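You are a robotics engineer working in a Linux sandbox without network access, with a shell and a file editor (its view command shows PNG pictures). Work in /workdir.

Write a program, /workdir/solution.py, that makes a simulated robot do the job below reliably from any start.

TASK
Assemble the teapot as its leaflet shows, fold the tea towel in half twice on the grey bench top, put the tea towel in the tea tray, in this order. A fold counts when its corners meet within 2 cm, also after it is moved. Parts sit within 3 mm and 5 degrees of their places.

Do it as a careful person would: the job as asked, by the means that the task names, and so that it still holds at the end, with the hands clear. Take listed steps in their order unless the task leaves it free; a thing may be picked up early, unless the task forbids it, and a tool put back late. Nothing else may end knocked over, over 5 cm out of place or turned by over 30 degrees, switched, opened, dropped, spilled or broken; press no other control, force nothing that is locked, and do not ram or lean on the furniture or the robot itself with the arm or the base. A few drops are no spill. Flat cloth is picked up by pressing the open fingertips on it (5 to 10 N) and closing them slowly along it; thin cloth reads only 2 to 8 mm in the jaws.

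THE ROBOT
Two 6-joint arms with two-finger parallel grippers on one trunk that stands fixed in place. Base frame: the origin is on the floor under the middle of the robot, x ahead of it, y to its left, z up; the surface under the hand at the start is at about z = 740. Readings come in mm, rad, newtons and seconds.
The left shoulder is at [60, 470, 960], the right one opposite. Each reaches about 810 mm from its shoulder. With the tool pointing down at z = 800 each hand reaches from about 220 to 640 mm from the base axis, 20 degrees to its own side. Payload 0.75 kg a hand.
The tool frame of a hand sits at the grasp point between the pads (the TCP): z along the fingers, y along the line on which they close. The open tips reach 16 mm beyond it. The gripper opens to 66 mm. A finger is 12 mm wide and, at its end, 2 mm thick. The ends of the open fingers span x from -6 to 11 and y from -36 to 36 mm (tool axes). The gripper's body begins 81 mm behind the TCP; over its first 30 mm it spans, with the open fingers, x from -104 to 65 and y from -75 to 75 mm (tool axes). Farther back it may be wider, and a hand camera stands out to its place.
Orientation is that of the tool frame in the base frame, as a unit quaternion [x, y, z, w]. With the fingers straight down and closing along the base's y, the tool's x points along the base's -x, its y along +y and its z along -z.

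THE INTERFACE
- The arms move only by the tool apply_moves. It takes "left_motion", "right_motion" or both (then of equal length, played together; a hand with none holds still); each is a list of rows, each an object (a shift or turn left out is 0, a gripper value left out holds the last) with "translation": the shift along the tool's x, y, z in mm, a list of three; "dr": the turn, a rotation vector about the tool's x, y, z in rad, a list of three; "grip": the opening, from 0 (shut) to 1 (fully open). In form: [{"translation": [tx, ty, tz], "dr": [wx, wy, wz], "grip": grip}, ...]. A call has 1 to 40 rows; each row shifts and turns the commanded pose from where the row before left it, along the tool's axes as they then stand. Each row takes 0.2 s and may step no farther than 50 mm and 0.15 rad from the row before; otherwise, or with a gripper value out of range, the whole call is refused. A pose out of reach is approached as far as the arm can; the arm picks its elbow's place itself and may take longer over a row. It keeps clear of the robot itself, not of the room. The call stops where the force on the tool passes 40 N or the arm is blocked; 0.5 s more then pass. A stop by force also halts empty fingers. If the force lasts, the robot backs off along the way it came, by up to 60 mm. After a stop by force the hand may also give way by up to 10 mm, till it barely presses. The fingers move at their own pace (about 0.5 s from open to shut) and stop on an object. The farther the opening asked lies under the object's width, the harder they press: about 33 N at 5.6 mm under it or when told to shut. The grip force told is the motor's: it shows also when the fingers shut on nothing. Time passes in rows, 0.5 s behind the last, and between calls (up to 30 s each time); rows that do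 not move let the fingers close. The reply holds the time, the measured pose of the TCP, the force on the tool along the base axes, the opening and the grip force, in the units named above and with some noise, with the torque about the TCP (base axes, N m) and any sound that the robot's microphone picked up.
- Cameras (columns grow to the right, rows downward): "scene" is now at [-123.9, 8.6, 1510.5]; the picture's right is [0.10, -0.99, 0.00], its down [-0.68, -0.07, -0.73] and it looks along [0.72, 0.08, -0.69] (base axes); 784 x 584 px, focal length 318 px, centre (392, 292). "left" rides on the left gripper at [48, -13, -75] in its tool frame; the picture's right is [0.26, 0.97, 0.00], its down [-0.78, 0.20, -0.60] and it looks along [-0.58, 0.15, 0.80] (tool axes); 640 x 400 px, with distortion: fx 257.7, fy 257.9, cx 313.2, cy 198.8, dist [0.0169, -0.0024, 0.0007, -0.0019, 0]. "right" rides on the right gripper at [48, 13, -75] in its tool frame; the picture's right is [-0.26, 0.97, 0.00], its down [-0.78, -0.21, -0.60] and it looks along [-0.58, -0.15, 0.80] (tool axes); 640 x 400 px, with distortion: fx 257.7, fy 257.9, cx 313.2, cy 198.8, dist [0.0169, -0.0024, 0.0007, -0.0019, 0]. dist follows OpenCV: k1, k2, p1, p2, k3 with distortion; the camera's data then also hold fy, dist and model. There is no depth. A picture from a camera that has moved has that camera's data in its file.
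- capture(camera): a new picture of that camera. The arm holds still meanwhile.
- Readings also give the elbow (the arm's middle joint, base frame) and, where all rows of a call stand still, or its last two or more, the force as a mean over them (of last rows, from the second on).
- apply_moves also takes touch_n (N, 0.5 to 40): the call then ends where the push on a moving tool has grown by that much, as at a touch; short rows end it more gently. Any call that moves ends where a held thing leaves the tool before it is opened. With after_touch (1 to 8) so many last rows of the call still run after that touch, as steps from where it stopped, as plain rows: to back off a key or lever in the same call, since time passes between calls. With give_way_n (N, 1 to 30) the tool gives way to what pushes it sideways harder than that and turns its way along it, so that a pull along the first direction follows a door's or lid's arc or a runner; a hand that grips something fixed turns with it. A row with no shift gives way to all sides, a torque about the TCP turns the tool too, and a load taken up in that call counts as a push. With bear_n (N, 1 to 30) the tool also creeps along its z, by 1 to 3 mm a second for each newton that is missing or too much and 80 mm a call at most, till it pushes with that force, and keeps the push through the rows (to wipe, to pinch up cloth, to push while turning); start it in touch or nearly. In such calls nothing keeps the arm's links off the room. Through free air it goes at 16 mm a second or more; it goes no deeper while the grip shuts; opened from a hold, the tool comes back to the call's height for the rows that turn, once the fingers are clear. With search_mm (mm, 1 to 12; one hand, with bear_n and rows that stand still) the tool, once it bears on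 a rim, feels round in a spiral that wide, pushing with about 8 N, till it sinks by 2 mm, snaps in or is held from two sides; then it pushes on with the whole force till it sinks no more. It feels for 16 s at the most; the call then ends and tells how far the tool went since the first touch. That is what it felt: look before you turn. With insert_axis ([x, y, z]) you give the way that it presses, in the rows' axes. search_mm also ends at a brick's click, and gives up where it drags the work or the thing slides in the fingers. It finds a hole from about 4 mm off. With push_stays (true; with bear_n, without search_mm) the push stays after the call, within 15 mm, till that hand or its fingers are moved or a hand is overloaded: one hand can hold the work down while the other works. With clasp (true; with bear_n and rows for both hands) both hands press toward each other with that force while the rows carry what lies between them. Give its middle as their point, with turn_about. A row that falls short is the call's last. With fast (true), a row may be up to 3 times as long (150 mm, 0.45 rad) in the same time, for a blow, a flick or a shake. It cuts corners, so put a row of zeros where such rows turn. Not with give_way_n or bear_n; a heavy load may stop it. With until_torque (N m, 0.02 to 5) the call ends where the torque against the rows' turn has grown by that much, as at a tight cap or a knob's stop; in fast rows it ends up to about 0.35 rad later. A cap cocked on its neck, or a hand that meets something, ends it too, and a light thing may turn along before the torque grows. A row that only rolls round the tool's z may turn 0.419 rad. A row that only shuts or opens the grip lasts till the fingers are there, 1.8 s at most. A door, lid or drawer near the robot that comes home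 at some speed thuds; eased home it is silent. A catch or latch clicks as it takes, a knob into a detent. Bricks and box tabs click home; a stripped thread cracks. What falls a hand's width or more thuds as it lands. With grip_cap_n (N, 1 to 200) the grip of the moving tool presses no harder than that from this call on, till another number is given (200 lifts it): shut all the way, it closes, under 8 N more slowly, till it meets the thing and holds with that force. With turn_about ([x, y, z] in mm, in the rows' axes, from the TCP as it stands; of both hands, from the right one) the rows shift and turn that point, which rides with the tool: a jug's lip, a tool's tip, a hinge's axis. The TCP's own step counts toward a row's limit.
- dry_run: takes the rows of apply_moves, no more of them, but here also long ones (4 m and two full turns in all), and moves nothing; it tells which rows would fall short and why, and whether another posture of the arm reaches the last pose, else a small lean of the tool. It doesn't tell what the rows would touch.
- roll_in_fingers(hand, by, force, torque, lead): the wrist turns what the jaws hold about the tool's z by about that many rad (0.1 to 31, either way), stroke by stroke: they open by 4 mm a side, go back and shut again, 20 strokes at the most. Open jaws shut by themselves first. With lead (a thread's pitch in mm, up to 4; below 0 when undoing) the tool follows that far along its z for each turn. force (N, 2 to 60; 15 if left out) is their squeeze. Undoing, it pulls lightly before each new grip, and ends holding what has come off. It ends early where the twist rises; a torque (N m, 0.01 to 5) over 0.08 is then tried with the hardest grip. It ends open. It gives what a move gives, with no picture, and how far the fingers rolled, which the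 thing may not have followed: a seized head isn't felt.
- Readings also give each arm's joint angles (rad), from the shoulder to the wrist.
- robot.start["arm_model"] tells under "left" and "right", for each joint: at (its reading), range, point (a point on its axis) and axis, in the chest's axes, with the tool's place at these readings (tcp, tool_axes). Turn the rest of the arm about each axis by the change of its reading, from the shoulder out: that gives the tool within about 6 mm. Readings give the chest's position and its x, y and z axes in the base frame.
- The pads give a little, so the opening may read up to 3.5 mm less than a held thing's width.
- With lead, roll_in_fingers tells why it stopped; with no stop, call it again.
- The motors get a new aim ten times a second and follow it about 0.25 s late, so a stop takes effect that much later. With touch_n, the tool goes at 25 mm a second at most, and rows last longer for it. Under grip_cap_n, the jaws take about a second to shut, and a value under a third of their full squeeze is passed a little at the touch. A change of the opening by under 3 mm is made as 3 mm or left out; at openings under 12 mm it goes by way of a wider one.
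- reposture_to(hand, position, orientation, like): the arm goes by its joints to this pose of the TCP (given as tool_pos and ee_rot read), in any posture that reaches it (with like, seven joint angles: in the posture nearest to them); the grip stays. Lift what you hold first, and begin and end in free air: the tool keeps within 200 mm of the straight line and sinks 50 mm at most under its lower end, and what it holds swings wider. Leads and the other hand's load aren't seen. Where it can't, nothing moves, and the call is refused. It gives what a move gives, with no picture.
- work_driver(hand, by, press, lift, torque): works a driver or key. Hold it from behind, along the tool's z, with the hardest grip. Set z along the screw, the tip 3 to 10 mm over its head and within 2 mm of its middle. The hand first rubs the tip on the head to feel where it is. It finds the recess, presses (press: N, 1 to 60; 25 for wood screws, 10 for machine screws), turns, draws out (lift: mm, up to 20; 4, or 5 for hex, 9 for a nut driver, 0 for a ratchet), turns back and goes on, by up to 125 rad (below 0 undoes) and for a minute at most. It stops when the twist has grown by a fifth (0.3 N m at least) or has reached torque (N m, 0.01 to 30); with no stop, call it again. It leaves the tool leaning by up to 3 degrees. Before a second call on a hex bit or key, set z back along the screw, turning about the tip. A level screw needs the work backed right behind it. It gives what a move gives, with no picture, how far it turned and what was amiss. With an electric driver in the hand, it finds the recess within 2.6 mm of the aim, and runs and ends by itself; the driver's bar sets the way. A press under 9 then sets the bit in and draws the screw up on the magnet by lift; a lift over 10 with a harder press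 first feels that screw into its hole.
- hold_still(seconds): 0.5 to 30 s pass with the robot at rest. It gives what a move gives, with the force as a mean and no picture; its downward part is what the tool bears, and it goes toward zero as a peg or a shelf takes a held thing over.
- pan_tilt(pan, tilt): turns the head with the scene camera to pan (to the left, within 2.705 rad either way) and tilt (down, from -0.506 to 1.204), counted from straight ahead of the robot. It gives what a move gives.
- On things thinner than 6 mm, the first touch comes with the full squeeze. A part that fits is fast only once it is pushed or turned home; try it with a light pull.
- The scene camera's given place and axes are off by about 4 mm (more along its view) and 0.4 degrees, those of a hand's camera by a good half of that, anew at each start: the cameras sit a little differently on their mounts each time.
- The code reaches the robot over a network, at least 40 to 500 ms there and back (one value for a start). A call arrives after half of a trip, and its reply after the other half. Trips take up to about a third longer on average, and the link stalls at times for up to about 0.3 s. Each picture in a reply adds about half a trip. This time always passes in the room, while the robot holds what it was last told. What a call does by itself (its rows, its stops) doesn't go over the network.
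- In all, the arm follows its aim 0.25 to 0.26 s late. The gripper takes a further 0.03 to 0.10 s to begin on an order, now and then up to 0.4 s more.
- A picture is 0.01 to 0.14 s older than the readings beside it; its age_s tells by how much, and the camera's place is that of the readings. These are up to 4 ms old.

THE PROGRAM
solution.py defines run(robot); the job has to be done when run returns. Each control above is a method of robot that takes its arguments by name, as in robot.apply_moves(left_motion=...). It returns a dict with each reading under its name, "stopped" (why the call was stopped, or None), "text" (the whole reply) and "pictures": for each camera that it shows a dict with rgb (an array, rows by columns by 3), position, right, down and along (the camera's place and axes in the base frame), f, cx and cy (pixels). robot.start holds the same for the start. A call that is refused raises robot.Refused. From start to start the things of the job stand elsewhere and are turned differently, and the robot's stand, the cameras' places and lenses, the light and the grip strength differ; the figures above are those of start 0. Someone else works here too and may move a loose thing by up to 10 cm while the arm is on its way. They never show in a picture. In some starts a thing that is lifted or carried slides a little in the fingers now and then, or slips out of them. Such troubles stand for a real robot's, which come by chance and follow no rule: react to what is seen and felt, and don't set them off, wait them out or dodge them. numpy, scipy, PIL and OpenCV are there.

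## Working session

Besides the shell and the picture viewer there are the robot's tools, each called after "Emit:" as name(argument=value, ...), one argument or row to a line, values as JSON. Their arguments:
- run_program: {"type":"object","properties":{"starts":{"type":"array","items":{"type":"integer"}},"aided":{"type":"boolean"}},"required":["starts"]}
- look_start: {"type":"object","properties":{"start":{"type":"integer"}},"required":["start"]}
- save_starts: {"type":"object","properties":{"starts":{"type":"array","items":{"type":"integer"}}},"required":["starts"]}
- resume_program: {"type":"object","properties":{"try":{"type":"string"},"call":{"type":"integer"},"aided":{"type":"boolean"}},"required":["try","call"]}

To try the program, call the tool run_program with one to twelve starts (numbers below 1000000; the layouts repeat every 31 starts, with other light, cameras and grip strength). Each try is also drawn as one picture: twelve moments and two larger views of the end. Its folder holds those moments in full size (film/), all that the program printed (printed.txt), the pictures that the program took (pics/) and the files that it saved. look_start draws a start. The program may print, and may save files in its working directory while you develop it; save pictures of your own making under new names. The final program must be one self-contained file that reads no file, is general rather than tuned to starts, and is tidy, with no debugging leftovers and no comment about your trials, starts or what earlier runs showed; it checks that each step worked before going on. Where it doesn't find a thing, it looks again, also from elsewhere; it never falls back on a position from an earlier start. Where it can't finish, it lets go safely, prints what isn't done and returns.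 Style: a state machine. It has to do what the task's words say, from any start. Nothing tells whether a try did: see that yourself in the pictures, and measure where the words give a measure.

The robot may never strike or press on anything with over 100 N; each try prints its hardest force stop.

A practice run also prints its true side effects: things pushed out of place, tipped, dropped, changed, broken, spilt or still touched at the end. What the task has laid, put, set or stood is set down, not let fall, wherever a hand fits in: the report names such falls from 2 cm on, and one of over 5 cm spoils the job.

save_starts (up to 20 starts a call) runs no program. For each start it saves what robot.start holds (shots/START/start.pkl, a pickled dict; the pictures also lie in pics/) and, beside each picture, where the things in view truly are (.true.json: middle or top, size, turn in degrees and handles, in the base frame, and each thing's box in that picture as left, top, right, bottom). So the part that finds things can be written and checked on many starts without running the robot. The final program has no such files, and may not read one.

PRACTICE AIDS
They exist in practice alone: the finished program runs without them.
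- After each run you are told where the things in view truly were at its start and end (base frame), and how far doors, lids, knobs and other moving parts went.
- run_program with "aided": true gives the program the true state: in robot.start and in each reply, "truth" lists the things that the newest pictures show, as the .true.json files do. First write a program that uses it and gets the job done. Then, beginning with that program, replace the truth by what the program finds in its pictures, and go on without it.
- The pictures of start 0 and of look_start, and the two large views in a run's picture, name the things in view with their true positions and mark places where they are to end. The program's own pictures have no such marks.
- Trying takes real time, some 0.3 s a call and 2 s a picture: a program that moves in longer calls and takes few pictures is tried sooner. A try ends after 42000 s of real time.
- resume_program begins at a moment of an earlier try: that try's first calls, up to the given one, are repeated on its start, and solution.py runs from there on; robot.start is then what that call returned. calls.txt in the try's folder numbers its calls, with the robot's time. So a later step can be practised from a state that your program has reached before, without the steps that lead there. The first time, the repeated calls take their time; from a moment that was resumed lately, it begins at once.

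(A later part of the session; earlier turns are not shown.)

```bash
cd /workdir && cat src/75_assembly.py  | grep -v "#DBG"
```

```text
# ---------------------------------------------------------------- assembling the teapot

class Assembly:
    """Puts the teapot together on its base, part by part."""

    def __init__(self, worker):
        self.worker, self.bench = worker, worker.bench
        self.built = [BASE]
        self.part = DISH            # the part in hand, or about to be taken
        self.arm = None             # the arm that handles it
        self.axes = None            # the tool's axes for taking it and for putting it down
        self.seen = None            # the last sighting of it from close by
        self.hold = None            # its foot and axes in the tool frame
        self.goal = None            # where it is to stand, unless that is its seat
        self.mouth = None           # the middle of its seat, as seen in one picture with the part

    @property
    def builder(self):
        return self.worker.nearer_arm(self.bench.feet[BASE])

    @property
    def seat(self):
        fit = FITS[self.part]
        # The play in the seat is used to keep the stack over the middle of the base.
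        socket, base = self.bench.feet[fit.socket if fit.socket in self.built else BASE], self.bench.feet[BASE]
        off = at_height(socket - base, 0)
        return at_height(socket - off * min(1.1 / (length(off) + 1e-6), 1), base[2] + fit.seat)

    @property
    def landmark(self):
        """The part by which the stack is best recognised."""
        return [part for part in self.built if part.radius > 40][-1]

    def sighting(self, view, part, reach, screens=None):
        poses = self.bench.poses
        return Sighting(view, part, poses[part], {**poses, **(screens or {})}).search(reach)

    def shift_stack(self, foot):
        shift = at_height(foot - self.bench.feet[self.landmark], 0)
        self.bench.feet.update({part: self.bench.feet[part] + shift for part in self.built})

    def look_for(self, scene, part):
        """The part as the scene camera shows it: near its last place, or else anywhere on the bench."""
        seen = self.sighting(scene, part, 3).refine()
        if seen.merit < GOOD_MATCH:
            seen = self.bench.scan(scene, part, self.bench.feet[part][2] if part in self.built else BENCH)
        if seen.merit < GOOD_MATCH:
            raise StepFailed(f"the {part.name} is not to be seen")
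        return seen

    def find_stack(self, scene):
        foot = self.look_for(scene, self.landmark).foot
        if length(foot - self.bench.feet[self.landmark]) > 7:
            self.shift_stack(foot)
        self.bench.handle = handle_bearing(scene, self.bench.feet[TEAPOT])

    def note_standing(self, seen):
        if seen.part is self.part and length(seen.foot - self.seat) < 20:
            self.bench.note(seen.part, self.seat, UPRIGHT)
        else:
            seen = Sighting(seen.view, seen.part, (self.bench.on_top(seen.foot), UPRIGHT)).search(3).refine()
            self.bench.note(seen.part, seen.foot, seen.axes)

    def find_fallen(self, scene):
        """Find the strainer, the one part that is tall enough to tip over and roll away."""
        spot = self.bench.find_stray(scene, self.worker.first_scene, STRAINER)
        seen = likeliest(scene, STRAINER, [(pose, 1) for pose in fallen_poses(spot, 24)], 5, 40, self.bench.poses)
        if seen.merit < FAIR_MATCH:
            raise StepFailed("the strainer is not to be seen")
        self.bench.note(STRAINER, seen.foot, seen.axes)

    def find_hidden(self, part):
        """Look with the hands' cameras where the part was, and where the teapot hides the bench from the head."""
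        worker, feet, found = self.worker, self.bench.feet, []

        def plausible(seen):
            return seen.merit > 0.5 and seen.distance < 560 and all(
                length((seen.foot - foot)[:2]) > part.radius + other.radius - 8
                for other, foot in feet.items() if other is not part)

        worker.grip(worker.arms, MAX_OPENING)
        for spot in (feet[part], feet[TEAPOT] + 130 * direction(bearing(feet[TEAPOT]))):
            arm = worker.nearer_arm(spot)
            for picture, joints in worker.survey_pictures(arm, [at_height(spot, BENCH)], 35 * DEG):
                found.append(self.bench.scan(View(picture, arm, joints), part))
        if not any(map(plausible, found)):
            raise StepFailed(f"the {part.name} is not to be seen")
        self.note_standing(max(filter(plausible, found), key=lambda seen: seen.merit))

    def find_loose(self, scene, part):
        """Find a part that stands in sight, has fallen over or is hidden."""
        with suppress(StepFailed):
            return self.note_standing(self.look_for(scene, part))
        if part is STRAINER:
            with suppress(StepFailed):
                return self.find_fallen(scene)
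        return self.find_hidden(part)

    def look_around(self, scene):
        """Find the stack and the loose parts anew, beginning with what may hide the others."""
        if TEAPOT not in self.built:
            self.find_loose(scene, TEAPOT)
        self.find_stack(scene)
        for part in (RING, DISH, TEALIGHT, LID, STRAINER):
            if part not in self.built:
                self.find_loose(scene, part)

    def check_complete(self, scene):
        self.find_stack(scene)
        if length(self.look_for(scene, LID).foot - self.bench.feet[LID]) > 12:
            raise StepFailed("the lid is not on the teapot")

    def holds(self, arm, start, end, onto):
        """The cost and the tool axes at both ends for taking the part from one place to another."""
        part, bench = self.part, self.bench
        around, beside = bench.obstacles(part, *(onto if start[2] > BENCH + 4 else [])), bench.obstacles(part, *onto)
        best = np.inf, None, None
        for lean in LEANS:
            if 2 * lean / DEG > best[0]:
                break
            across = bench.handle + np.array([90, -90]) * DEG if part is TEAPOT else None
            cost, pick = best_hold(arm, part, start, lean, around, across)
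            if pick is not None:
                # With handle and spout in line with the robot, the teapot leaves most room beside it.
                favourite = -arm.sign * 90 * DEG if part is TEAPOT else None
                more, place = best_hold(arm, part, end, lean, beside, favourite=favourite)
                if cost + more < best[0]:
                    best = cost + more, pick, place
        return best

    def hemmed_in(self, part):
        """Whether the teapot, once it stands on the warmer, would leave the hand little room at this part."""
        foot, base = self.bench.feet[part], self.bench.feet[BASE]
        teapot = [base + FITS[TEAPOT].seat * UP + surface(TEAPOT, handle) for handle in (0, np.pi)]
        obstacles = np.concatenate([self.bench.obstacles(part, TEAPOT), *teapot])
        return length(foot - base) < 220 and all(best_hold(self.builder, part, foot, lean, obstacles)[0] > 35
                                                 for lean in LEANS)

    def handy_spots(self):
        """Free spots for the part, those that suit the builder first."""
        spots = [spot for spot in self.bench.open_spots(80, self.part)
                 if abs(spot[1]) < 250 and length(spot - self.bench.feet[BASE]) > 230]
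        return sorted(spots, key=lambda spot: abs(length((spot - self.builder.shoulder)[:2]) - 520) + 0.1 * spot[0])

    def plan(self):
        """Choose the part, the arm and the hold: straight to the seat, or else to a spot that suits the builder."""
        due = PARTS[len(self.built)]
        self.part = next(filter(self.hemmed_in, (STRAINER, LID)), due) if due is TEAPOT else due
        if self.part in self.bench.fallen:
            return self.plan_righting()
        self.arm, self.goal, foot, cost = self.builder, None, self.bench.feet[self.part], np.inf
        if self.part is due:
            cost, *self.axes = self.holds(self.arm, foot, self.seat, self.built)
            if cost < 100 or length(foot - self.seat) < 20 and cost < np.inf:
                return
        giver = self.worker.nearer_arm(foot)
        for spot in self.handy_spots():
            first, *axes = self.holds(giver, foot, spot, [])
            if first < cost and self.holds(self.builder, spot, self.seat, self.built)[0] < min(cost, 120):
                self.arm, self.goal, self.axes = giver, spot, axes
                return
        if cost == np.inf:
            raise StepFailed(f"no hand can take the {self.part.name} to its place")

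    def plan_righting(self):
        """Choose a hold on the fallen strainer that leans toward its foot, so that a turn of the wrist stands it up.

        Where there is none, the strainer is first laid down on a better spot.
        """
        pose, obstacles, holds = self.bench.poses[STRAINER], self.bench.obstacles(STRAINER), []
        for arm, way, lean, roll in product(self.worker.arms, (1, -1), np.arange(-45, 61, 5) * DEG,
                                            np.arange(-40, 41, 20) * DEG):
            pick = rot(roll * pose[1][:, 2]) @ tool_axes(bearing(-way * pose[1][:, 2]), way * lean)
            cost = hold_cost(arm, STRAINER, collar_grasp(pose, pick), obstacles) + 100 * (lean < 0)
            if cost < np.inf:
                holds.append((cost + (abs(lean - FALLEN / 2) + abs(roll)) / DEG, arm, pick, way, lean))
        holds.sort(key=lambda hold: hold[0])
        for (_, arm, pick, way, lean), spot in product(holds, self.handy_spots()[:25]):
            turn = np.clip(lean + 45 * DEG, 60 * DEG, FALLEN) if lean >= 0 else 0
            for aside in (0, 30, -30, 60, -60, 90, -90) if turn or way > 0 else (135, -135, 105, -105, 75, -75):
                place = tool_axes(bearing(spot - arm.shoulder) + aside * DEG, way * (lean - turn))
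                landing = on_edge(spot, place @ pick.T @ pose[1])
                if hold_cost(arm, STRAINER, collar_grasp(landing, place), obstacles) < 20:
                    self.arm, self.goal, self.axes = arm, spot, [pick, place]
                    return
        raise StepFailed("no hand can stand the strainer up")

    def unseated_poses(self):
        """The ways in which the part may rest on the rim of its seat: level, or with one side sunk in."""
        depth = min(FITS[self.part].depth, 9)
        angle = depth / (2 * self.part.section[1, 0])
        return [(self.seat + depth * UP, UPRIGHT),
                *((self.seat + depth / 2 * UP, rot(angle * direction(k * 45 * DEG))) for k in range(8))]

    def find_part(self, reach):
        """The part as the hand's camera sees it, where it should be."""
        (foot, axes), view = self.bench.poses[self.part], self.worker.hand_view(self.arm)
        middle, guesses = foot + self.part.height / 2 * axes[:, 2], [((foot, UPRIGHT), 1)]
        if self.part in self.bench.fallen:
            spot = self.bench.on_top(middle)
            guesses = [(pose, 1) for pose in ((spot, UPRIGHT), *fallen_poses(spot, 60))]
        elif length((foot - self.seat)[:2]) < 20:
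            guesses = [((self.seat, UPRIGHT), 1)] + [(pose, 0.9) for pose in self.unseated_poses()]
        seen = likeliest(view, self.part, guesses, reach, 25, self.bench.poses)
        if seen.merit < (FAIR_MATCH if length(seen.middle - middle) < 8 else GOOD_MATCH):
            raise StepFailed(f"the {self.part.name} is not where it was")
        self.bench.note(self.part, seen.foot, seen.axes)
        self.seen = seen

    def holding(self):
        return self.hold is not None and self.arm.opening > max(FITS[self.part].width - 6, 1.0)

    def over_seat(self):
        """Whether the hand is where a part that left it would have dropped onto its seat."""
        point, axes = self.arm.pose
        return self.hold is not None and length((point + axes @ self.hold[0] - self.seat)[:2]) < 15

    def check_hold(self, slides=(2.5, 5, 8), swings=(-6, 6, -13, 13)):
        """See that the part is in the fingers, and how far it has slid or swung in them."""
        if not self.holding():
            raise StepFailed(f"the {self.part.name} is not in the fingers")
        view = self.worker.hand_view(self.arm)
        seen, axes = as_held(view, self.part, self.hold, slides, swings), view.tool[1]
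        if seen.merit > FAIR_MATCH:
            self.hold = (seen.foot - view.tool[0]) @ axes, axes.T @ seen.axes
        return seen

    def approach(self):
        """Look at the part from close by; returns whether it lies the way that the hold was planned for."""
        worker, arm, part = self.worker, self.arm, self.part
        worker.park(*(other for other in worker.arms if other is not arm))
        worker.grip([arm], MAX_OPENING, grip_cap_n=FITS[part].squeeze)
        pose = self.bench.poses[part]
        worker.travel(arm, vantage(self.grasp(pose)))
        self.find_part(30)
        return length(self.seen.axes[:, 2] - pose[1][:, 2]) < (8 if part in self.bench.fallen else 30) * DEG

    def grasp(self, pose):
        """The hand's pose on the part in this pose. The fingertips stay above the rim of the seat."""
        fit, (foot, axes) = FITS[self.part], pose
        if self.part in self.bench.fallen:
            return collar_grasp(pose, self.axes[0])
        if length((foot - self.seat)[:2]) < 20:
            foot = at_height(foot, max(foot[2], self.seat[2] + fit.depth + 1.5 - fit.tips))
        return grasp_pose(self.arm, self.part, foot + fit.tips * (axes[:, 2] - UP), self.axes[0])

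    def pick(self):
        worker, arm, seen, fit = self.worker, self.arm, self.seen, FITS[self.part]
        grasp = self.grasp((seen.foot, seen.axes))
        worker.grip([arm], fit.gap)
        clear = raised(grasp, self.part.height - fit.tips + 5)
        worker.move(arm, raised(clear, 18), raised(clear, 8), step=12)
        worker.settle(arm, clear, 1.5, 4)
        worker.settle(arm, grasp, 1.2, 4)
        worker.grip([arm], *np.linspace(fit.gap, fit.width, 4)[1:], 0, grip_cap_n=fit.squeeze)
        point, axes = arm.pose
        foot, axis = (seen.foot - point) @ axes, seen.axes[:, 2] @ axes
        squared = rot(np.cross(axis, unit(axis * [1, 0, 1])))   # The jaws centre the part and square it up.
        self.hold = np.array([foot[0], -arm.sign * fit.aside, foot[2]]), squared @ axes.T @ seen.axes
        worker.shift(arm, (14 + fit.depth * (seen.foot[2] > BENCH + 4)) * UP, step=6)
        self.check_hold()

    def holding_at(self, foot):
        """The pose that has the held part upright on this point; the fallen strainer rocks upright by itself."""
        axes = self.axes[1]
        if self.part in self.bench.fallen:
            foot = on_edge(foot, axes @ self.hold[1])[0]
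        else:
            axes = rot(np.cross(axes @ self.hold[1][:, 2], UP)) @ axes
        return foot - axes @ self.hold[0], axes

    def carry_to(self, pose):
        load = self.hold[0] + surface(self.part, self.bench.handle) @ self.hold[1].T
        self.worker.travel(self.arm, pose, self.part, load, step=20)

    def carry(self):
        """Take the part over its seat, and see on the way whether the stack still stands where it did."""
        arm, fit = self.arm, FITS[self.part]
        above = raised(self.holding_at(self.seat), fit.depth + 20)
        back, aside = unit(at_height(above[1][:, 0], 0)), above[1][:, 1]
        obstacles = self.bench.obstacles(self.part)
        shifts = [30 * back + 30 * UP, 150 * back, 110 * aside + 40 * UP, -110 * aside + 40 * UP, 200 * back + 80 * UP]
        for shift in shifts[self.part is TEAPOT:]:
            pose = above[0] + shift, above[1]
            if arm.reaches(pose) and room(arm, pose, arm.opening, obstacles) > 15:
                self.carry_to(pose)
                held = self.check_hold()
                seen = self.sighting(held.view, self.landmark, 30, {self.part: (held.foot, held.axes)}).refine()
                if seen.merit > 0.35:
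                    if length(seen.foot - self.bench.feet[self.landmark]) > 3.5 or fit.socket is BASE:
                        self.shift_stack(seen.foot)
                    self.mouth = at_height(seen.foot, self.seat[2])
                    self.carry_to(raised(self.holding_at(self.seat), fit.depth + 20))
                    return
        raise StepFailed(f"the {self.landmark.name} is not where it was")

    def release(self, foot):
        worker, arm, fit = self.worker, self.arm, FITS[self.part]
        with suppress(StepFailed):      # Fingers that open against the rim of the seat are already off the part.
            worker.grip([arm], fit.width + 4, min(fit.width + 14, MAX_OPENING))
        self.bench.note(self.part, foot, arm.pose[1] @ self.hold[1])
        self.hold = None
        if self.part is TEAPOT:
            self.bench.handle += bearing(self.axes[1][:, 0]) - bearing(self.axes[0][:, 0])
        point, axes = arm.pose
        worker.shift(arm, 25 * UP, step=6)
        worker.grip([arm], MAX_OPENING)
        worker.move(arm, vantage((point + fit.aside * (0.5 * UP - arm.sign * axes[:, 1]), axes)))

    def set_down(self):
        """Stand the part on the spot from which it is to be taken anew."""
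        self.carry_to(raised(self.holding_at(self.goal), 18))
        self.check_hold()
        with suppress(StepFailed):      # A stop this low means that the part already rests on something.
            self.worker.move(self.arm, self.holding_at(self.goal), step=4)
        self.release(self.goal)

    def put_back(self):
        """Stand the held part on the free spot that is nearest to where it came from."""
        bench, lean = self.bench, np.arcsin(-self.axes[1][2, 0])
        headings = [bearing(-self.axes[0][:, 0])] if self.part is TEAPOT else None
        spots = bench.open_spots(self.part.radius + 40, self.part)
        for spot in sorted(spots, key=lambda spot: length(spot - bench.feet[self.part])):
            axes = best_hold(self.arm, self.part, spot, lean, bench.obstacles(self.part), headings)[1]
            if axes is not None:
                self.goal, self.axes[1] = spot, axes
                return self.set_down()
        raise StepFailed(f"there is no spot to put the {self.part.name} down")

    def enter(self, foot, height, radius):
        """Lower the part to a height over this point; if it rests on the rim, circle until it finds the mouth.

        Returns how much too high it has stayed.
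        """
        worker, arm = self.worker, self.arm
        point, axes = inside = raised(self.holding_at(foot), height)
        worker.settle(arm, raised(inside, FITS[self.part].depth + 3 - height), 1.0, 5)
        worker.move(arm, inside, step=2)
        if arm.pose[0][2] > point[2] + 2:
            worker.follow({arm: [(point + radius * min(4 - 4 * t, 1) * direction(6 * np.pi * t), axes)
                                 for t in np.linspace(0, 1, 22)]})
        return arm.pose[0][2] - point[2]

    def insert(self, radius):
        """Lower the part into its seat as far as the fingers may follow; returns whether it was let go there."""
        worker, arm, fit = self.worker, self.arm, FITS[self.part]
        self.check_hold(swings=())      # The rim below could be taken for the foot of a part that has swung.
        home, cocked = self.holding_at(self.seat), False
        lowest = max(self.seat[2] + fit.depth + 0.5 - tips_of(home)[2] + 6 * abs(home[1][2, 0]), 0)
        if self.part is STRAINER:
            # The teapot's mouth has no lead-in, and where the foot catches on it the strainer swings in the fingers.
            excess = self.enter(self.mouth, fit.depth - 7, radius)
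            cocked = self.check_hold((), np.outer((-1, 1), np.arange(3, 22, 3)).ravel()).tilt > 5 * DEG
            entered = excess < 2.5 and not cocked
            if entered:
                worker.settle(arm, raised(home, fit.depth - 18), 4, 4)
                worker.settle(arm, raised(home, lowest), 4, 5)
        else:
            entered = self.enter(self.seat, lowest, radius) < (2.5 if radius < 2 else 14 - lowest)
        if entered:
            self.release(self.seat)
        else:
            worker.move(arm, raised(home, fit.depth + 20), step=4)
        if cocked:
            raise StepFailed("the strainer has swung in the fingers")
        return entered

    def check_seat(self):
        """Whether the part was seen to sit level in its seat; if so, it counts as built."""
        part, seen = self.part, self.seen
        if length(seen.foot - self.seat) > 20:
            return False
        if self.landmark is BASE:
            base = self.sighting(seen.view, BASE, 8).refine()
            if base.merit > GOOD_MATCH:
                self.shift_stack(base.foot)
        if seen.tilt > 2.5 * DEG or abs(seen.foot[2] - self.seat[2]) > 2 or length(seen.foot - self.seat) > 5:
            return False
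        self.bench.feet[part] = at_height(seen.foot, self.seat[2])
        self.built.append(part)
        return True
```

```bash
cd /workdir && cat src/80_cloth.py src/82_handwork.py src/90_job.py | grep -v "#DBG"
```

```text
# ---------------------------------------------------------------- seeing the towel

FLAT, STRIP, PACKET = (402.0, 282.0), (402.0, 134.0), (196.0, 136.0)


class Cloth(namedtuple("Cloth", "middle angle size ridge splay", defaults=[0.0, 0.0])):
    """The towel as a rectangle. ridge: how much of its length is rucked up; splay: how far its layers fan out.

    Seen along its angle, the first crease is its left side and the second its near end.
    """

    @property
    def along(self):
        return direction(self.angle)

    @property
    def across(self):
        return direction(self.angle + np.pi / 2)

    def point(self, along, across, height=0.0):
        return self.middle + along * self.along + across * self.across + height * UP

    def corner(self, along, across):
        return self.point(along * self.size[0] / 2, across * self.size[1] / 2)

    def shifted(self, by):
        return self._replace(middle=self.middle + at_height(by, 0))

    def is_near(self, other, distance, angle):
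        return (length(self.middle - other.middle) < distance and abs(wrap(self.angle - other.angle)) < angle
                and self.ridge < 6)

    def clearance(self, points):
        """The distance to the nearest of the points; below zero where one lies under the cloth."""
        beyond = abs((points - self.middle) @ rot_z(self.angle))[:, :2] - np.array(self.size) / 2
        return (length(np.maximum(beyond, 0)) + np.minimum(beyond.max(1), 0)).min()


def redness(view, points):
    """How much the towel's red shows at a grid of points, from -1 to 1, and 0 where they are hidden."""
    shade = view.colour_at(points) @ [0, 1, -1]
    return (np.clip(shade / 0.25 - 1, -1, 1) * view.shows(points)).astype(np.float32)


def towel_outline(view, height):
    """Points round the largest patch of the towel's colour, taken to lie at this height."""
    grid = np.mgrid[200:900:2, -680:680:2, height:height + 0.5][..., 0].transpose(1, 2, 0)
    red = cv2.morphologyEx((redness(view, grid) > 0.2).astype(np.uint8), cv2.MORPH_OPEN, np.ones((3, 3)))
    outlines = cv2.findContours(cv2.morphologyEx(red, cv2.MORPH_CLOSE, np.ones((27, 27))), cv2.RETR_EXTERNAL,
                                cv2.CHAIN_APPROX_NONE)[0]
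    if not outlines:
        raise StepFailed("the tea towel is not to be seen")
    columns, rows = max(outlines, key=cv2.contourArea)[:, 0].T
    return grid[rows, columns]


def find_towel(view, bench, angle):
    """The towel in the shape that its outline has, facing the nearer way to this angle."""
    floor = TRAY_FLOOR if inset(bench.tray, towel_outline(view, BENCH + 4).mean(0)) > 25 else BENCH
    points = towel_outline(view, floor + 4)[:, :2].astype(np.float32)
    middle, sides, turn = cv2.minAreaRect(points)
    turn = (turn + 90 * (sides[0] < sides[1])) * DEG
    filled = cv2.contourArea(points) / (np.prod(sides) + 1)
    for size in (FLAT, STRIP, PACKET):
        cloth = Cloth(at_height(middle, floor + CLOTH), angle + wrap(turn - angle, np.pi), size)
        excess = np.sort(sides)[::-1] - size
        if size == FLAT and points[:, 0].min() < SIGHT_LINE[0, 0]:
            hidden = np.clip(6 - excess[1], 0, 60)
            cloth, excess = cloth.shifted(-hidden / 2 * cloth.across), excess + [0, hidden]
        if size == STRIP:
            cloth = cloth._replace(ridge=np.clip(3 - excess[0], 0, 60))
        if filled > 0.7 and excess.min() + cloth.ridge > -25 and excess.max() < 60:
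            return cloth._replace(splay=min(sides) - FLAT[1] / 2)
    raise StepFailed("the tea towel does not lie smooth")


def find_corner(view, cloth, along, across, reach=30, height=1.0, least=0.55):
    """The cloth moved so that this corner of it lies where the picture shows it."""
    deep, wide, margin = 20, 45, 12
    wedge = np.pad(np.ones((deep, wide), np.float32), (margin, 0), constant_values=-1)
    steps = np.mgrid[-reach - margin:reach + deep, -reach - margin:reach + wide].transpose(1, 2, 0) + 0.5
    inward = np.array([-along * cloth.along, -across * cloth.across])
    red = redness(view, cloth.corner(along, across) + height * UP + steps @ inward)
    _, merit, _, spot = cv2.minMaxLoc(cv2.matchTemplate(red, wedge, cv2.TM_CCORR) / wedge.size)
    best = cloth.shifted((np.array(spot[::-1]) - reach) @ inward)
    if merit < least:
        raise StepFailed("a corner of the tea towel is not where it was")
    return best


def find_middle(view, cloth, along, reach=30):
    """A point midway between the long edges, going by those of them that show at this end."""
    steps, shifts = np.mgrid[0:110:2, -reach - 2:reach + 3].transpose(1, 2, 0), []
    for across in (1, -1):
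        inward = np.array([-along * cloth.along, -across * cloth.across])
        red = redness(view, cloth.corner(along, across) + UP + steps @ inward)
        rise = np.mean(np.maximum(red[:, 4:], 0) * np.maximum(-red[:, :-4], 0), axis=0)
        if rise.max() > 0.05:
            shifts.append((np.convolve(rise, np.ones(5), "same").argmax() - reach) * inward[1])
    if not shifts:
        raise StepFailed("the edges of the tea towel are not where they should be")
    return cloth.middle + np.mean(shifts, axis=0)
# ---------------------------------------------------------------- handling the towel

TWO_LAYERS = 2.0    # Jaws shut on two layers of the towel read more than this.


def holds_cloth(arm):
    return 0.8 < arm.opening < 16


def pressing(point, axes):
    """The pose with the fingertips' lower corners at a point."""
    return tips_at(point + 6 * abs(axes[2, 0]) * UP, axes)


def leeway(arm, poses, opening, obstacles):
    """The least room round the hand in these poses; below zero if one is out of reach."""
    if not all(map(arm.reaches, poses)):
        return -100.0
    return min(room(arm, pose, opening, obstacles) for pose in poses)


def first_ample(options, measure, ample):
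    """The first option that measures this much, or else the best of them."""
    best = -np.inf, None
    for option in options:
        value = measure(option)
        if value > best[0]:
            best = value, option
        if value >= ample:
            break
    return best


def glide(cloth, goal, footprints):
    """The places that the cloth passes on its way to the goal, bowed so as to keep clear of things."""
    shift, turn = goal.middle - cloth.middle, wrap(goal.angle - cloth.angle)
    shares = np.linspace(0, 1, int(max(length(shift) / 25, abs(turn) / 0.15)) + 2)

    def way(bow):
        return [Cloth(cloth.middle + shift * t + bow * 4 * t * (1 - t), cloth.angle + turn * t, cloth.size)
                for t in shares]

    return way(max(np.mgrid[-100:101:20, -100:101:20, 0:1].reshape(3, -1).T, key=lambda bow: sum(
        min(place.clearance(footprints), 20) for place in way(bow)) - length(bow) / 10))


class Handwork:
    """Pressing, sliding and pinching cloth."""

    GAP, SPREAD = 48, 56    # the jaws' opening before a pinch, and while sliding

    def __init__(self, worker):
        self.worker, self.bench = worker, worker.bench

    def easiest(self, arm, choices):
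        """The first of these sets of poses that leaves the elbow well bent and the hand free, or else the best."""
        obstacles = self.bench.obstacles()
        return first_ample(choices, lambda poses: min(
            min(arm.inverse(pose)[2] / DEG - 38, room(arm, pose, self.GAP, obstacles) - 16) for pose in poses), 0)[1]

    def look_at(self, arm, pose, points):
        """A picture from near this pose, taken where the fingers do not hide the points."""
        view, obstacles = self.worker.hand_view(arm), self.bench.obstacles()
        points = np.concatenate([point + SQUARE * [size, size, 0] for point in points for size in (10, 30)])
        ahead = unit(at_height(-pose[1][:, 0], 0))

        def shown(pose):
            share = view.shows(view.tool[0] + (points - pose[0]) @ pose[1] @ view.tool[1].T).mean()
            return share + min(leeway(arm, [pose], arm.opening, obstacles) / 15 - 1, 0)

        poses = ((pose[0] + far * ahead + high * UP, pose[1]) for high in (0, 40) for far in (0, 25, 50, 75, -25))
        self.worker.travel(arm, first_ample(poses, shown, 1)[1])
        return self.worker.hand_view(arm)

    def press(self, poses):
        self.worker.together({arm: raised(pose, 15) for arm, pose in poses.items()}, step=12)
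        self.worker.together({arm: raised(pose, 1.5) for arm, pose in poses.items()}, step=3)
        self.worker.press(list(poses), 7)

    def shut(self, arms, steps, drift=0.0):
        """Close the jaws slowly on the cloth. drift: how much of their travel the hand follows sideways."""
        gap = max(arm.opening for arm in arms)
        shifts = {arm: drift * gap * arm.pose[1][:, 1] for arm in arms}
        with suppress(StepFailed):      # Cloth that buckles between the jaws stops the call as a lost thing would.
            self.worker.stroke(shifts, np.linspace(gap, 0, steps + 1)[1:])
        self.worker.grip(arms, 0, grip_cap_n=200)

    @staticmethod
    def check_hold(arms):
        if not all(map(holds_cloth, arms)):
            raise StepFailed("the tea towel is not in the fingers")

    def pinch(self, poses, drift=0.0):
        self.press(poses)
        self.shut(list(poses), int(max(arm.opening for arm in poses) / 3.2), drift)
        self.check_hold(poses)

    def let_go(self):
        """Lower any cloth that the hands hold as far as there is room, open them and lift them clear."""
        worker, obstacles = self.worker, self.bench.obstacles()
        arms = [arm for arm in worker.arms if not arm.parked]
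        if any(map(holds_cloth, arms)):
            drops = np.arange(0, min(tips_of(arm.pose)[2] for arm in arms) - BENCH - 20, 10)
            drop = max(takewhile(lambda drop: all(leeway(arm, [raised(arm.pose, -drop)], self.GAP, obstacles) > 12
                                                  for arm in arms), drops), default=0)
            worker.together({arm: raised(arm.pose, -drop) for arm in arms}, step=12)
        if arms:
            worker.grip(arms, 20, 32, 44)
            worker.together({arm: raised(arm.pose, 60) for arm in arms}, step=12)

    def strokes_of(self, arm, places, spots):
        """The ways in which a hand can press on a spot of the cloth and go along with it, longest first."""
        obstacles, halfway = self.bench.obstacles(), places[len(places) // 2]

        def poses(spot, turn):
            lean = 0
            for place in places:
                heading = bearing(halfway.point(*spot) - arm.shoulder) + turn * DEG + place.angle - halfway.angle
                for lean in range(lean, 46, 5):
                    pose = pressing(place.point(*spot), tool_axes(heading, lean * DEG))
                    if arm.reaches(raised(pose, 50)) and leeway(arm, [pose], self.SPREAD, obstacles) > 15:
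                        yield pose
                        break
                else:
                    return

        turns = sorted(range(-105, 106, 15), key=abs)
        return sorted((list(poses(spot, turn)) for spot in spots for turn in turns), key=len, reverse=True)

    def strokes(self, cloth, goal):
        """Each hand's poses for sliding the cloth. One hand pulls it; the strip takes both, which keep it taut."""
        left, right = self.worker.arms
        places = glide(cloth, goal, self.bench.footprints())

        def apart(pair):
            return room(left, pair[0], self.SPREAD, hand_points(pair[1], self.SPREAD)) > 15

        if cloth.size == STRIP:
            spreads = np.linspace(0, 3 + cloth.ridge / 2, len(places))
            near, far = ([place.shifted(sign * spread * place.along) for place, spread in zip(places, spreads)]
                         for sign in (-1, 1))
            pairs = product(self.strokes_of(left, near, [(-150, 0), (-120, 0)])[:20],
                            self.strokes_of(right, far, [(110, 0), (110, -32), (85, -32), (60, -32)])[:12])
            both = first_ample((list(takewhile(apart, zip(*pair))) for pair in pairs), len, len(places))[1]
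            strokes = dict(zip((left, right), zip(*both)))
        else:
            lead = np.sign((goal.middle - cloth.middle) @ cloth.along)
            spots = [(spot * lead, 0) for spot in ((130, 90, 50) if cloth.size == FLAT else (0, 30, -30))]
            options = [(arm, self.strokes_of(arm, places, spots)[0]) for arm in (right, left)]
            strokes = dict([max(options, key=lambda option: len(option[1]))])
        if not strokes or min(map(len, strokes.values())) < 2:
            raise StepFailed("no hand can slide the tea towel")
        return strokes, places[min(map(len, strokes.values())) - 1]

    def slide(self, cloth, goal):
        """Push the cloth toward the goal under the fingertips, as far as one stroke goes; returns where that is."""
        worker = self.worker
        strokes, reached = self.strokes(cloth, goal)
        worker.grip(list(strokes), self.SPREAD)
        for arm, poses in strokes.items():
            worker.travel(arm, raised(poses[0], 45))
        self.press({arm: poses[0] for arm, poses in strokes.items()})
        worker.together(*in_step({arm: [raised(pose, arm.pose[0][2] - poses[0][0][2] - 2) for pose in poses[1:]]
                                  for arm, poses in strokes.items()}), step=10)
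        worker.together({arm: raised(arm.pose, 50) for arm in strokes}, step=12)
        return reached
# ---------------------------------------------------------------- the job

class Job:
    """The state machine. Each state does one step, checks it and returns the next state."""

    STEPS = "assemble the teapot", "fold the tea towel", "fold it again", "put it in the tea tray"
    TRIES = 8           # so many failures without progress end the job
    PATIENCE = 60       # and so do so many states

    def __init__(self, robot):
        self.worker = worker = Worker(robot)
        self.assembly = Assembly(worker)
        self.first_fold, self.second_fold, self.tow = FirstFold(worker), SecondFold(worker), Tow(worker)
        self.towel = self.goal = None
        self.to_do = list(self.STEPS)
        self.failures = self.slides = self.idle = 0
        self.on_failure = self.survey

    def run(self):
        state = self.survey
        while state:
            self.idle += 1
            if self.idle > self.PATIENCE:
                state = self.give_up
            try:
                state = state()
            except Exception as failure:    # A refused call or a fit that breaks down is a failed step too.
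                print(f"{state.__name__}: {failure}")
                state = None if state == self.give_up else self.again(self.on_failure)
        print("Not done: " + "; ".join(self.to_do) if self.to_do else "All done.")

    def again(self, state):
        """The state for another try, as long as tries are left."""
        self.failures += 1
        return state if self.failures < self.TRIES else self.give_up

    def note_progress(self):
        self.failures = self.slides = self.idle = 0

    def reached(self, steps_left):
        """Note that the job has got this far."""
        if steps_left < len(self.to_do):
            del self.to_do[:len(self.to_do) - steps_left]
            self.note_progress()

    def overview(self):
        return self.worker.overview(max(self.failures - 1, 0))

    def survey(self):
        self.worker.survey(self.failures % 3)
        self.note_progress()
        self.on_failure = self.look_for_parts
        return self.go_to_part

    def look_for_parts(self):
        assembly = self.assembly
        if assembly.holding():
            assembly.put_back()
        elif assembly.over_seat():
            assembly.release(assembly.seat)
            return self.check_part
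        assembly.hold = None
        assembly.look_around(self.overview())
        return self.go_to_part

    def go_to_part(self):
        self.assembly.plan()
        if not self.assembly.approach():
            return self.again(self.go_to_part)
        return self.next_part if self.assembly.check_seat() else self.pick_part

    def pick_part(self):
        self.assembly.pick()
        return self.seat_part if self.assembly.goal is None else self.hand_over

    def hand_over(self):
        self.assembly.set_down()
        return self.go_to_part

    def seat_part(self):
        for radius in (1.5, 3.0):
            self.assembly.carry()
            if self.assembly.insert(radius):
                return self.check_part
        raise StepFailed(f"the {self.assembly.part.name} does not go into its seat")

    def check_part(self):
        self.assembly.find_part(14)
        return self.next_part if self.assembly.check_seat() else self.again(self.go_to_part)

    def next_part(self):
        self.note_progress()
        if len(self.assembly.built) < len(PARTS):
            return self.go_to_part
        self.reached(3)
        self.on_failure = self.let_go_of_towel
        return self.look_at_towel

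    def look_at_towel(self):
        """See what shape the towel is in and where it lies, and choose the step that follows from that."""
        scene = self.overview()
        with suppress(StepFailed):
            self.assembly.find_stack(scene)
        self.towel = towel = find_towel(scene, self.worker.bench, self.towel.angle if self.towel else -np.pi / 2)
        if towel.size == FLAT:
            self.goal, near, step = self.first_fold.free_place(towel), 8, self.fold_once
        elif towel.size == STRIP:
            self.reached(2)
            self.goal, near, step = self.second_fold.place(), 18, self.take_end
        elif towel.middle[2] < TRAY_FLOOR:
            self.reached(1)
            self.goal, near, step = self.tow.place(), 25, self.put_in_tray
        elif not self.tow.is_home(towel):
            self.goal, near, step = self.tow.berth, 0, self.give_up
        else:
            self.reached(0)
            return self.check_result
        return step if towel.is_near(self.goal, near, near / 2 * DEG) or self.slides >= 4 else self.slide_towel

    def slide_towel(self):
        self.slides += 1
        self.towel = self.tow.slide(self.towel, self.goal)
        return self.look_at_towel

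    def fold_once(self):
        self.towel = self.first_fold.run(self.towel)
        return self.look_at_towel

    def take_end(self):
        self.second_fold.take(self.towel)
        return self.fold_again

    def fold_again(self):
        self.towel = self.second_fold.lay()
        return self.look_at_towel

    def put_in_tray(self):
        self.towel = self.tow.run(self.towel)
        return self.look_at_towel

    def check_result(self):
        """See that the folds have come through the move, and that the teapot still stands complete."""
        flaws = ["fold the tea towel so that its corners meet"] if self.towel.splay > 20 else []
        self.to_do, self.on_failure = [self.STEPS[0], *flaws], self.check_result
        self.assembly.check_complete(self.overview())
        self.to_do = flaws

    def let_go_of_towel(self):
        self.slides = 0
        self.tow.let_go()
        return self.look_at_towel

    def give_up(self):
        if self.assembly.holding():
            self.assembly.put_back()
        if self.towel:
            self.tow.let_go()
        self.worker.park(*self.worker.arms)


def run(robot):
    Job(robot).run()
```

```bash
cd /workdir && cat src/85_folding.py | grep -v "#DBG"
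```

```text
# ---------------------------------------------------------------- folding the towel

class FirstFold(Handwork):
    """Both hands pinch the middles of the short edges, lift the towel so that it hangs doubled, and lay it down."""

    LIFT = 168

    def free_place(self, cloth):
        """Where the open towel should lie: where it is, unless it touches the tray or the teapot."""
        footprints = self.bench.footprints()[len(SIGHT_LINE):]
        if cloth.clearance(footprints) > 3:
            return cloth
        return max((cloth.shifted(by) for by in product(range(-20, 41, 10), range(-50, 51, 5))),
                   key=lambda place: min(place.clearance(footprints), 22) - length(place.middle - cloth.middle) / 10)

    def grasp(self, arm, cloth):
        """The hand's pose at its end of the towel, leaning or farther in where things stand close."""
        obstacles = self.bench.obstacles()
        leans = (-15, -25, -5, 5, 15) if arm is self.worker.left else (0, -10, 10, -20, 20)
        poses = (pressing(cloth.point(-arm.sign * (FLAT[0] / 2 - inside), 0),
                          tool_axes(cloth.angle + np.pi * (arm.sign < 0), lean * DEG))
                 for inside in (15, 22, 30) for lean in leans)
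        gap, pose = first_ample(poses, lambda pose: leeway(arm, [pose, raised(pose, 70), raised(pose, self.LIFT)],
                                                           self.GAP, obstacles), 14)
        if gap < 4:
            raise StepFailed(f"the {arm.side} hand has no room at the tea towel's edge")
        return pose

    def laying(self, cloth, grasps, strip):
        """Each hand's poses for laying down the strip: in the air, trailing its edges, at the crease and beyond it."""
        turn, back = rot_z(strip.angle - cloth.angle), np.clip(strip.middle[0] - 250, 100, 130)
        way = (-back, self.LIFT), (-back, 138), (-35, 110), (54, 8), (108, 6), (108, 56)
        return {arm: [(strip.point(0, ahead, height) + turn @ (point - cloth.middle), turn @ axes)
                      for ahead, height in way]
                for arm, (point, axes) in grasps.items()}

    def place(self, cloth, grasps):
        obstacles, footprints = self.bench.obstacles(), self.bench.footprints()
        strips = [Cloth(at_height((x, cloth.middle[1] + y), BENCH + CLOTH), angle * DEG, STRIP)
                  for x in range(330, 431, 20) for y in range(-120, 121, 10) for angle in range(-90, -54, 7)]
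        strips.sort(key=lambda strip: abs(strip.middle[1]) / 50 + abs(strip.middle[0] - 390) / 20 - strip.angle * 20
                    - min(strip.clearance(footprints), 35))

        def measure(strip):
            return min(strip.clearance(footprints) + 4, *(leeway(arm, poses, 26, obstacles)
                                                          for arm, poses in self.laying(cloth, grasps, strip).items()))

        gap, strip = first_ample(strips, measure, 16)
        if gap < 4:
            raise StepFailed("there is no room to lay down the tea towel")
        return strip

    def middle_of_end(self, arm, cloth):
        """Halfway between the two corners at this hand's end, as its camera sees them."""
        corners = [(-arm.sign, side) for side in (1, -1)]
        view = self.look_at(arm, raised(self.grasp(arm, cloth), 120), [cloth.corner(*corner) for corner in corners])
        return np.mean([find_corner(view, cloth, *corner).corner(*corner) for corner in corners], axis=0)

    def check_even(self, cloth):
        """See that the jaws have gathered as much of the one half as of the other."""
        gathered = cloth._replace(size=(FLAT[0], FLAT[1] - self.GAP))
        for arm in self.worker.arms:
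            middle = find_middle(self.worker.hand_view(arm), gathered, -arm.sign)
            if abs((middle - tips_of(arm.pose)) @ cloth.across) > 8:
                raise StepFailed(f"the {arm.side} hand has not pinched the tea towel at its middle")

    def take(self, cloth, grasps):
        """Pinch both ends. If that goes wrong, the fingers spread out again what they have gathered."""
        worker = self.worker
        worker.together({arm: raised(pose, 60) for arm, pose in grasps.items()}, step=20)
        try:
            self.pinch(grasps)
            worker.together({arm: raised(pose, 30) for arm, pose in grasps.items()}, step=10)
            self.check_even(cloth)
        except StepFailed:
            if all(arm.opening < self.GAP / 2 for arm in grasps):
                self.press(grasps)
                worker.grip(worker.arms, *np.arange(6, self.GAP + 4, 3.2))
            raise

    def run(self, cloth):
        worker, arms = self.worker, self.worker.arms
        worker.grip(arms, self.GAP, grip_cap_n=200)
        middles = [self.middle_of_end(arm, cloth) for arm in arms]
        cloth = Cloth(np.mean(middles, axis=0), bearing(middles[1] - middles[0]), FLAT)
        grasps = {arm: self.grasp(arm, cloth) for arm in arms}
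        strip = self.place(cloth, grasps)
        above, *landing, beyond, clear = in_step(self.laying(cloth, grasps, strip))
        self.take(cloth, grasps)
        worker.together({arm: raised(grasps[arm], self.LIFT) for arm in arms}, step=12)
        self.check_hold(arms)
        worker.together(above, step=15)
        worker.together(*landing, step=12)
        worker.stroke({arm: 10 * strip.across for arm in arms}, [10, 18, 26])
        worker.together(beyond, clear, step=8)
        return strip


class SecondFold(Handwork):
    """The left hand lifts the near end of the crease, the right one takes both layers under it by their faces,
    and together they draw the strip closer and lay this end on the far one."""

    GAP = 44
    BITE = np.array([41, 39])   # how far in from the corners the right jaws should close, along and across the strip
    SPAN = 78                   # the distance between the hands
    # The hands' way over, as holding() takes it: they turn back, look at the far end, and come down on it.
    WAY = (224, 210, -15), (159, 172, -2), (110, 118, -5), (64, 80, -10), (27, 48, -22), (7, 30, -35)
    # The ways of the right fingertips for scooping() and smooth(): along, across and up from the corners.
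    SCOOP = (-22, -8, 48), (-36, 40, 45), (-33, 40, 13), (-27, 40, 3.5), (-8, 45, 3), (3, 45, 3), (13, 37, 3)
    STROKE = (-45, 24, 50), (-45, 24, 12), (8, 4, 9), (8, 4, 50)

    def __init__(self, worker):
        super().__init__(worker)
        self.places = None      # where the strip should lie to be taken, and where the folded packet will lie
        self.bite = self.BITE   # as it was seen

    def lifting(self, strip):
        """The left hand's poses: across the crease, with the end lifted like a tent, and let down again."""
        spot = strip.corner(-1, 1) + 17 * strip.along - 4 * strip.across + UP
        choices = ([pressing(spot, tool_axes(strip.angle, max(lean + 15, 10) * DEG)),
                    tips_at(spot - 38 * strip.across + 72 * UP, tool_axes(strip.angle, lean * DEG, slant * DEG)),
                    tips_at(spot - 10 * strip.across + 33 * UP, tool_axes(strip.angle, lean * DEG, (slant - 10) * DEG))]
                   for lean, slant in ((-15, 30), (-10, 31), (-5, 33), (0, 36), (5, 40)))
        return self.easiest(self.worker.left, choices)

    def scooping(self, strip):
        """The right hand's poses: over the corners, then with its lower finger sliding under the lifted end."""
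        def poses(lean):
            axes = tool_axes(strip.angle + np.pi / 2, lean * DEG, 40 * DEG)
            spot = strip.corner(-1, -1) - self.GAP / 2 * axes[:, 1]
            return [tips_at(spot + rot_z(strip.angle) @ point, axes) for point in self.SCOOP]

        return self.easiest(self.worker.right, map(poses, (20, 25, 30)))

    def holding(self, packet, behind, height, slant):
        """Both hands' poses with the held corners so far behind and above those that they are to meet."""
        left, right = self.worker.arms
        spot = packet.corner(1, -1) + rot_z(packet.angle) @ [17 - self.bite[0] - behind, self.bite[1] + 5, height]
        lefts = ([tips_at(spot + self.SPAN * packet.across + 8 * UP, tool_axes(packet.angle, lean * DEG, tilt * DEG))]
                 for tilt in (48, 41) for lean in range(-5, 31, 5))
        # The more the right hand leans, the lower the corners hang from it.
        rights = ([tips_at(spot + more / 2 * UP, tool_axes(packet.angle + np.pi / 2, (20 + more) * DEG, slant * DEG))]
                  for more in (0, 5, 10, 15))
        return {left: self.easiest(left, lefts)[0], right: self.easiest(right, rights)[0]}

    def room_at(self, places):
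        """The least room that the cloth and the hands have while the fold is made there."""
        (left, right), (strip, packet) = self.worker.arms, places
        obstacles, footprints = self.bench.obstacles(), self.bench.footprints()
        way = [self.holding(packet, *point) for point in self.WAY]
        lefts = [*self.lifting(strip.shifted((0, -12))), *(poses[left] for poses in way), withdrawn(way[-1][left], 40)]
        way.append(self.holding(packet, -35, 30, -35))
        rights = self.scooping(strip.shifted((0, 15))) + [poses[right] for poses in way]
        return min(leeway(left, lefts, self.GAP, obstacles) - 8, leeway(right, rights, self.GAP, obstacles),
                   *(cloth.clearance(footprints) + 8 for cloth in places))

    def possible_places(self):
        """Places for the strip and the packet that touch nothing, the handiest first."""
        footprints, pairs = self.bench.footprints(), []
        for angle, x, y, near in product(range(-55, 11, 5), (370, 390, 410), range(-100, 121, 10), (350, 330)):
            packet = Cloth(at_height((x, y), BENCH + CLOTH), angle * DEG, PACKET)
            strip = packet._replace(size=STRIP)
            strip = strip.shifted(strip.along * (near - strip.corner(-1, -1)[0]) / strip.along[0])
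            free = min(strip.clearance(footprints), packet.clearance(footprints), 30)
            if free > 5:
                pairs.append((abs(angle + 33) / 5 + abs(y) / 20 + abs(x - 400) / 20 - near / 5 - free, strip, packet))
        return [pair[1:] for pair in sorted(pairs, key=lambda pair: pair[0])]

    def place(self):
        """Where the strip should lie. A place once chosen is kept for as long as it leaves room."""
        if self.places is None or self.room_at(self.places) < 7:
            gap, self.places = first_ample(self.possible_places(), self.room_at, 13)
            if gap < 4:
                raise StepFailed("there is no room for the second fold")
        return self.places[0]

    def take(self, strip):
        worker, (left, right) = self.worker, self.worker.arms
        if min(arm.inverse(pose)[2] for arm, poses in ((left, self.lifting(strip)), (right, self.scooping(strip)))
               for pose in poses) < 20 * DEG:
            raise StepFailed("the end of the tea towel is out of reach")
        worker.grip(worker.arms, self.GAP, grip_cap_n=200)
        view = self.look_at(left, raised(self.lifting(strip)[0], 70), [strip.corner(-1, 1)])
        strip = find_corner(view, strip, -1, 1, height=7)
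        grasp, tent, lowered = self.lifting(strip)
        worker.move(left, raised(grasp, 35), step=15)
        self.pinch({left: grasp})
        worker.move(left, raised(grasp, 8), tent, step=8)
        for aside in (0, 4, 8):
            worker.settle(left, raised(tent, aside / 2), tolerance=3, step=8)
            self.check_hold([left])
            way = self.scooping(strip.shifted(aside * strip.across))
            worker.travel(right, way[0])
            view = worker.hand_view(right)
            worker.move(right, *way[1:], step=5)
            self.bite = self.BITE
            with suppress(StepFailed):
                corner = find_corner(view, strip, -1, -1, height=4, least=0.5).corner(-1, -1)
                seen = ((tips_of(right.pose) - corner) @ rot_z(strip.angle))[:2]
                self.bite = self.BITE + (seen - self.BITE) * (0.3, 0.6)     # A view at so flat an angle is uncertain.
            worker.move(left, lowered, step=8)
            self.shut([right], 8, drift=0.5)
            if right.opening > TWO_LAYERS:
                return
            worker.stroke({right: -self.GAP / 2 * right.pose[1][:, 1]}, [15, 30, self.GAP])
            worker.move(right, way[2], way[1], step=8)
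        raise StepFailed("the right hand does not get both layers")

    def aim_at_far_end(self, packet):
        """The packet in line with the far corner, as the right hand's camera shows it on the way over."""
        origin = packet.corner(1, -1) - 254 * packet.along
        for behind, height, aside in ((159, 172, 0), (125, 135, 15), (125, 135, 35)):
            guess = packet.shifted(-aside * packet.across)
            self.worker.together(self.holding(guess, behind, height, -2), step=10)
            with suppress(StepFailed):
                view = self.worker.hand_view(self.worker.right)
                corner = find_corner(view, guess, 1, -1, 45, least=0.7).corner(1, -1)
                packet = packet._replace(angle=bearing(corner - origin))
                return packet.shifted(corner - packet.corner(1, -1))
        return packet

    def align(self, packet):
        """Look at the far end from close by, and correct the hands if it has shifted or they have strayed."""
        worker, right = self.worker, self.worker.right
        with suppress(StepFailed):
            seen = find_corner(worker.hand_view(right), packet, 1, -1, 12, least=0.65)
            packet = packet.shifted((seen.middle - packet.middle) @ packet.along * packet.along)
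        poses = self.holding(packet, *self.WAY[-1])
        for _ in range(3):
            if length(right.pose[0] - poses[right][0]) > 6:
                worker.together(poses, step=5)
        return packet

    def lay(self):
        worker, (left, right), packet = self.worker, self.worker.arms, self.places[1]
        lifted = {arm: raised(arm.pose, 25) for arm in worker.arms}
        worker.together(lifted, self.holding(packet, *self.WAY[0]), step=13)
        self.check_hold(worker.arms)
        packet = self.aim_at_far_end(packet)
        worker.together(*(self.holding(packet, *point) for point in self.WAY[2:]), step=9)
        packet = self.align(packet)
        worker.stroke({left: 10 * left.pose[1][:, 1] + 6 * UP}, [7, 13, 19, 25])
        worker.move(left, withdrawn(left.pose, 40), step=6)
        worker.grip([right], 8)
        worker.move(right, self.holding(packet, -8, 23, -35)[right], step=4, opening=25)
        worker.move(right, self.holding(packet, -35, 23, -33)[right], step=6)
        worker.together({left: raised(left.pose, 50), right: (right.pose[0] + [-25, -45, 40], right.pose[1])})
        self.smooth(packet)
        return packet

    def smooth(self, packet):
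        """Pass the fingertips just over the corners, which lays down one that has stayed standing."""
        arm, axes = self.worker.right, tool_axes(packet.angle + np.pi / 2, 20 * DEG, -15 * DEG)
        poses = [pressing(packet.corner(1, -1) + rot_z(packet.angle) @ point, axes) for point in self.STROKE]
        if leeway(arm, poses, 0, self.bench.obstacles()) > 6:
            self.worker.grip([arm], 0)
            self.worker.move(arm, *poses, step=7)


class Tow(Handwork):
    """The right hand pinches the packet's closed corner, where all layers join, and draws it over the tray's rim."""

    GAP = 36    # Only the corner's tip is taken: a deeper bite would draw the top layer along.
    DIAGONAL = np.arctan2(PACKET[1], -PACKET[0])
    # The hand's way, which swings the trailing packet round: along and across the tray, height and heading.
    WAY = ((64, -35, 30, 85), (70, 90, 30, 92), (40, 122, 30, 105),
           (-15, 117, 28, 127), (-54, 92, 22, 144), (-79, 65, 8, 153))

    @property
    def berth(self):
        """The packet as it lies in the tray, with the closed corner at the far right."""
        tray = self.bench.tray
        return Cloth(at_height(tray.mean(0), TRAY_FLOOR + CLOTH), bearing(tray[0] - tray[1]), PACKET)

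    def is_home(self, packet):
        return min(inset(self.bench.tray, packet.corner(*corner)) for corner in SQUARE[:, :2]) > 12

    def holding(self, point, heading):
        """The hand's pose with its jaws at a point and closing along the heading."""
        arm, obstacles = self.worker.right, self.bench.obstacles()
        poses = (pressing(point, tool_axes(heading + np.pi / 2, lean * DEG, -5 * DEG)) for lean in (0, 10, -10, 20, 30))
        return first_ample(poses, lambda pose: leeway(arm, [raised(pose, 45)], self.GAP, obstacles), 20)

    def place(self):
        """Where the packet should lie beside the tray, with the closed corner pointing at it."""
        berth, footprints = self.berth, self.bench.footprints()
        packet = Cloth(at_height(berth.middle, BENCH + CLOTH), berth.angle + 80 * DEG - self.DIAGONAL, PACKET)
        places = (packet.shifted(berth.point(along, -aside) - packet.corner(-1, 1))
                  for aside in (140, 160, 190) for along in range(50, -80, -10))
        return first_ample(places, lambda place: place.clearance(footprints), 15)[1]

    def run(self, packet):
        worker, arm, berth = self.worker, self.worker.right, self.berth
        heading = packet.angle + self.DIAGONAL
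        worker.grip([arm], self.GAP, grip_cap_n=200)
        gap, above = self.holding(packet.corner(-1, 1) + 70 * UP, heading)
        if gap < 4:
            raise StepFailed("the right hand cannot take the folded tea towel")
        packet = find_corner(self.look_at(arm, above, [packet.corner(-1, 1)]), packet, -1, 1, height=8)
        spot = packet.corner(-1, 1) - (self.GAP / 2 - 5) * direction(heading) + UP
        grasp = self.holding(spot, heading)[1]
        worker.move(arm, raised(grasp, 40), step=15)
        self.pinch({arm: grasp}, drift=0.6)
        worker.shift(arm, 34 * UP, step=10)
        poses = [self.holding(berth.point(*point), berth.angle + turn * DEG)[1] for *point, turn in self.WAY]
        worker.move(arm, *poses[:2], step=10)
        self.check_hold([arm])
        worker.move(arm, *poses[2:], step=10)
        worker.stroke({arm: -10 * arm.pose[1][:, 1]}, arm.opening + np.array([7, 14, 21]))
        worker.shift(arm, 60 * UP, step=8)
        return berth
```

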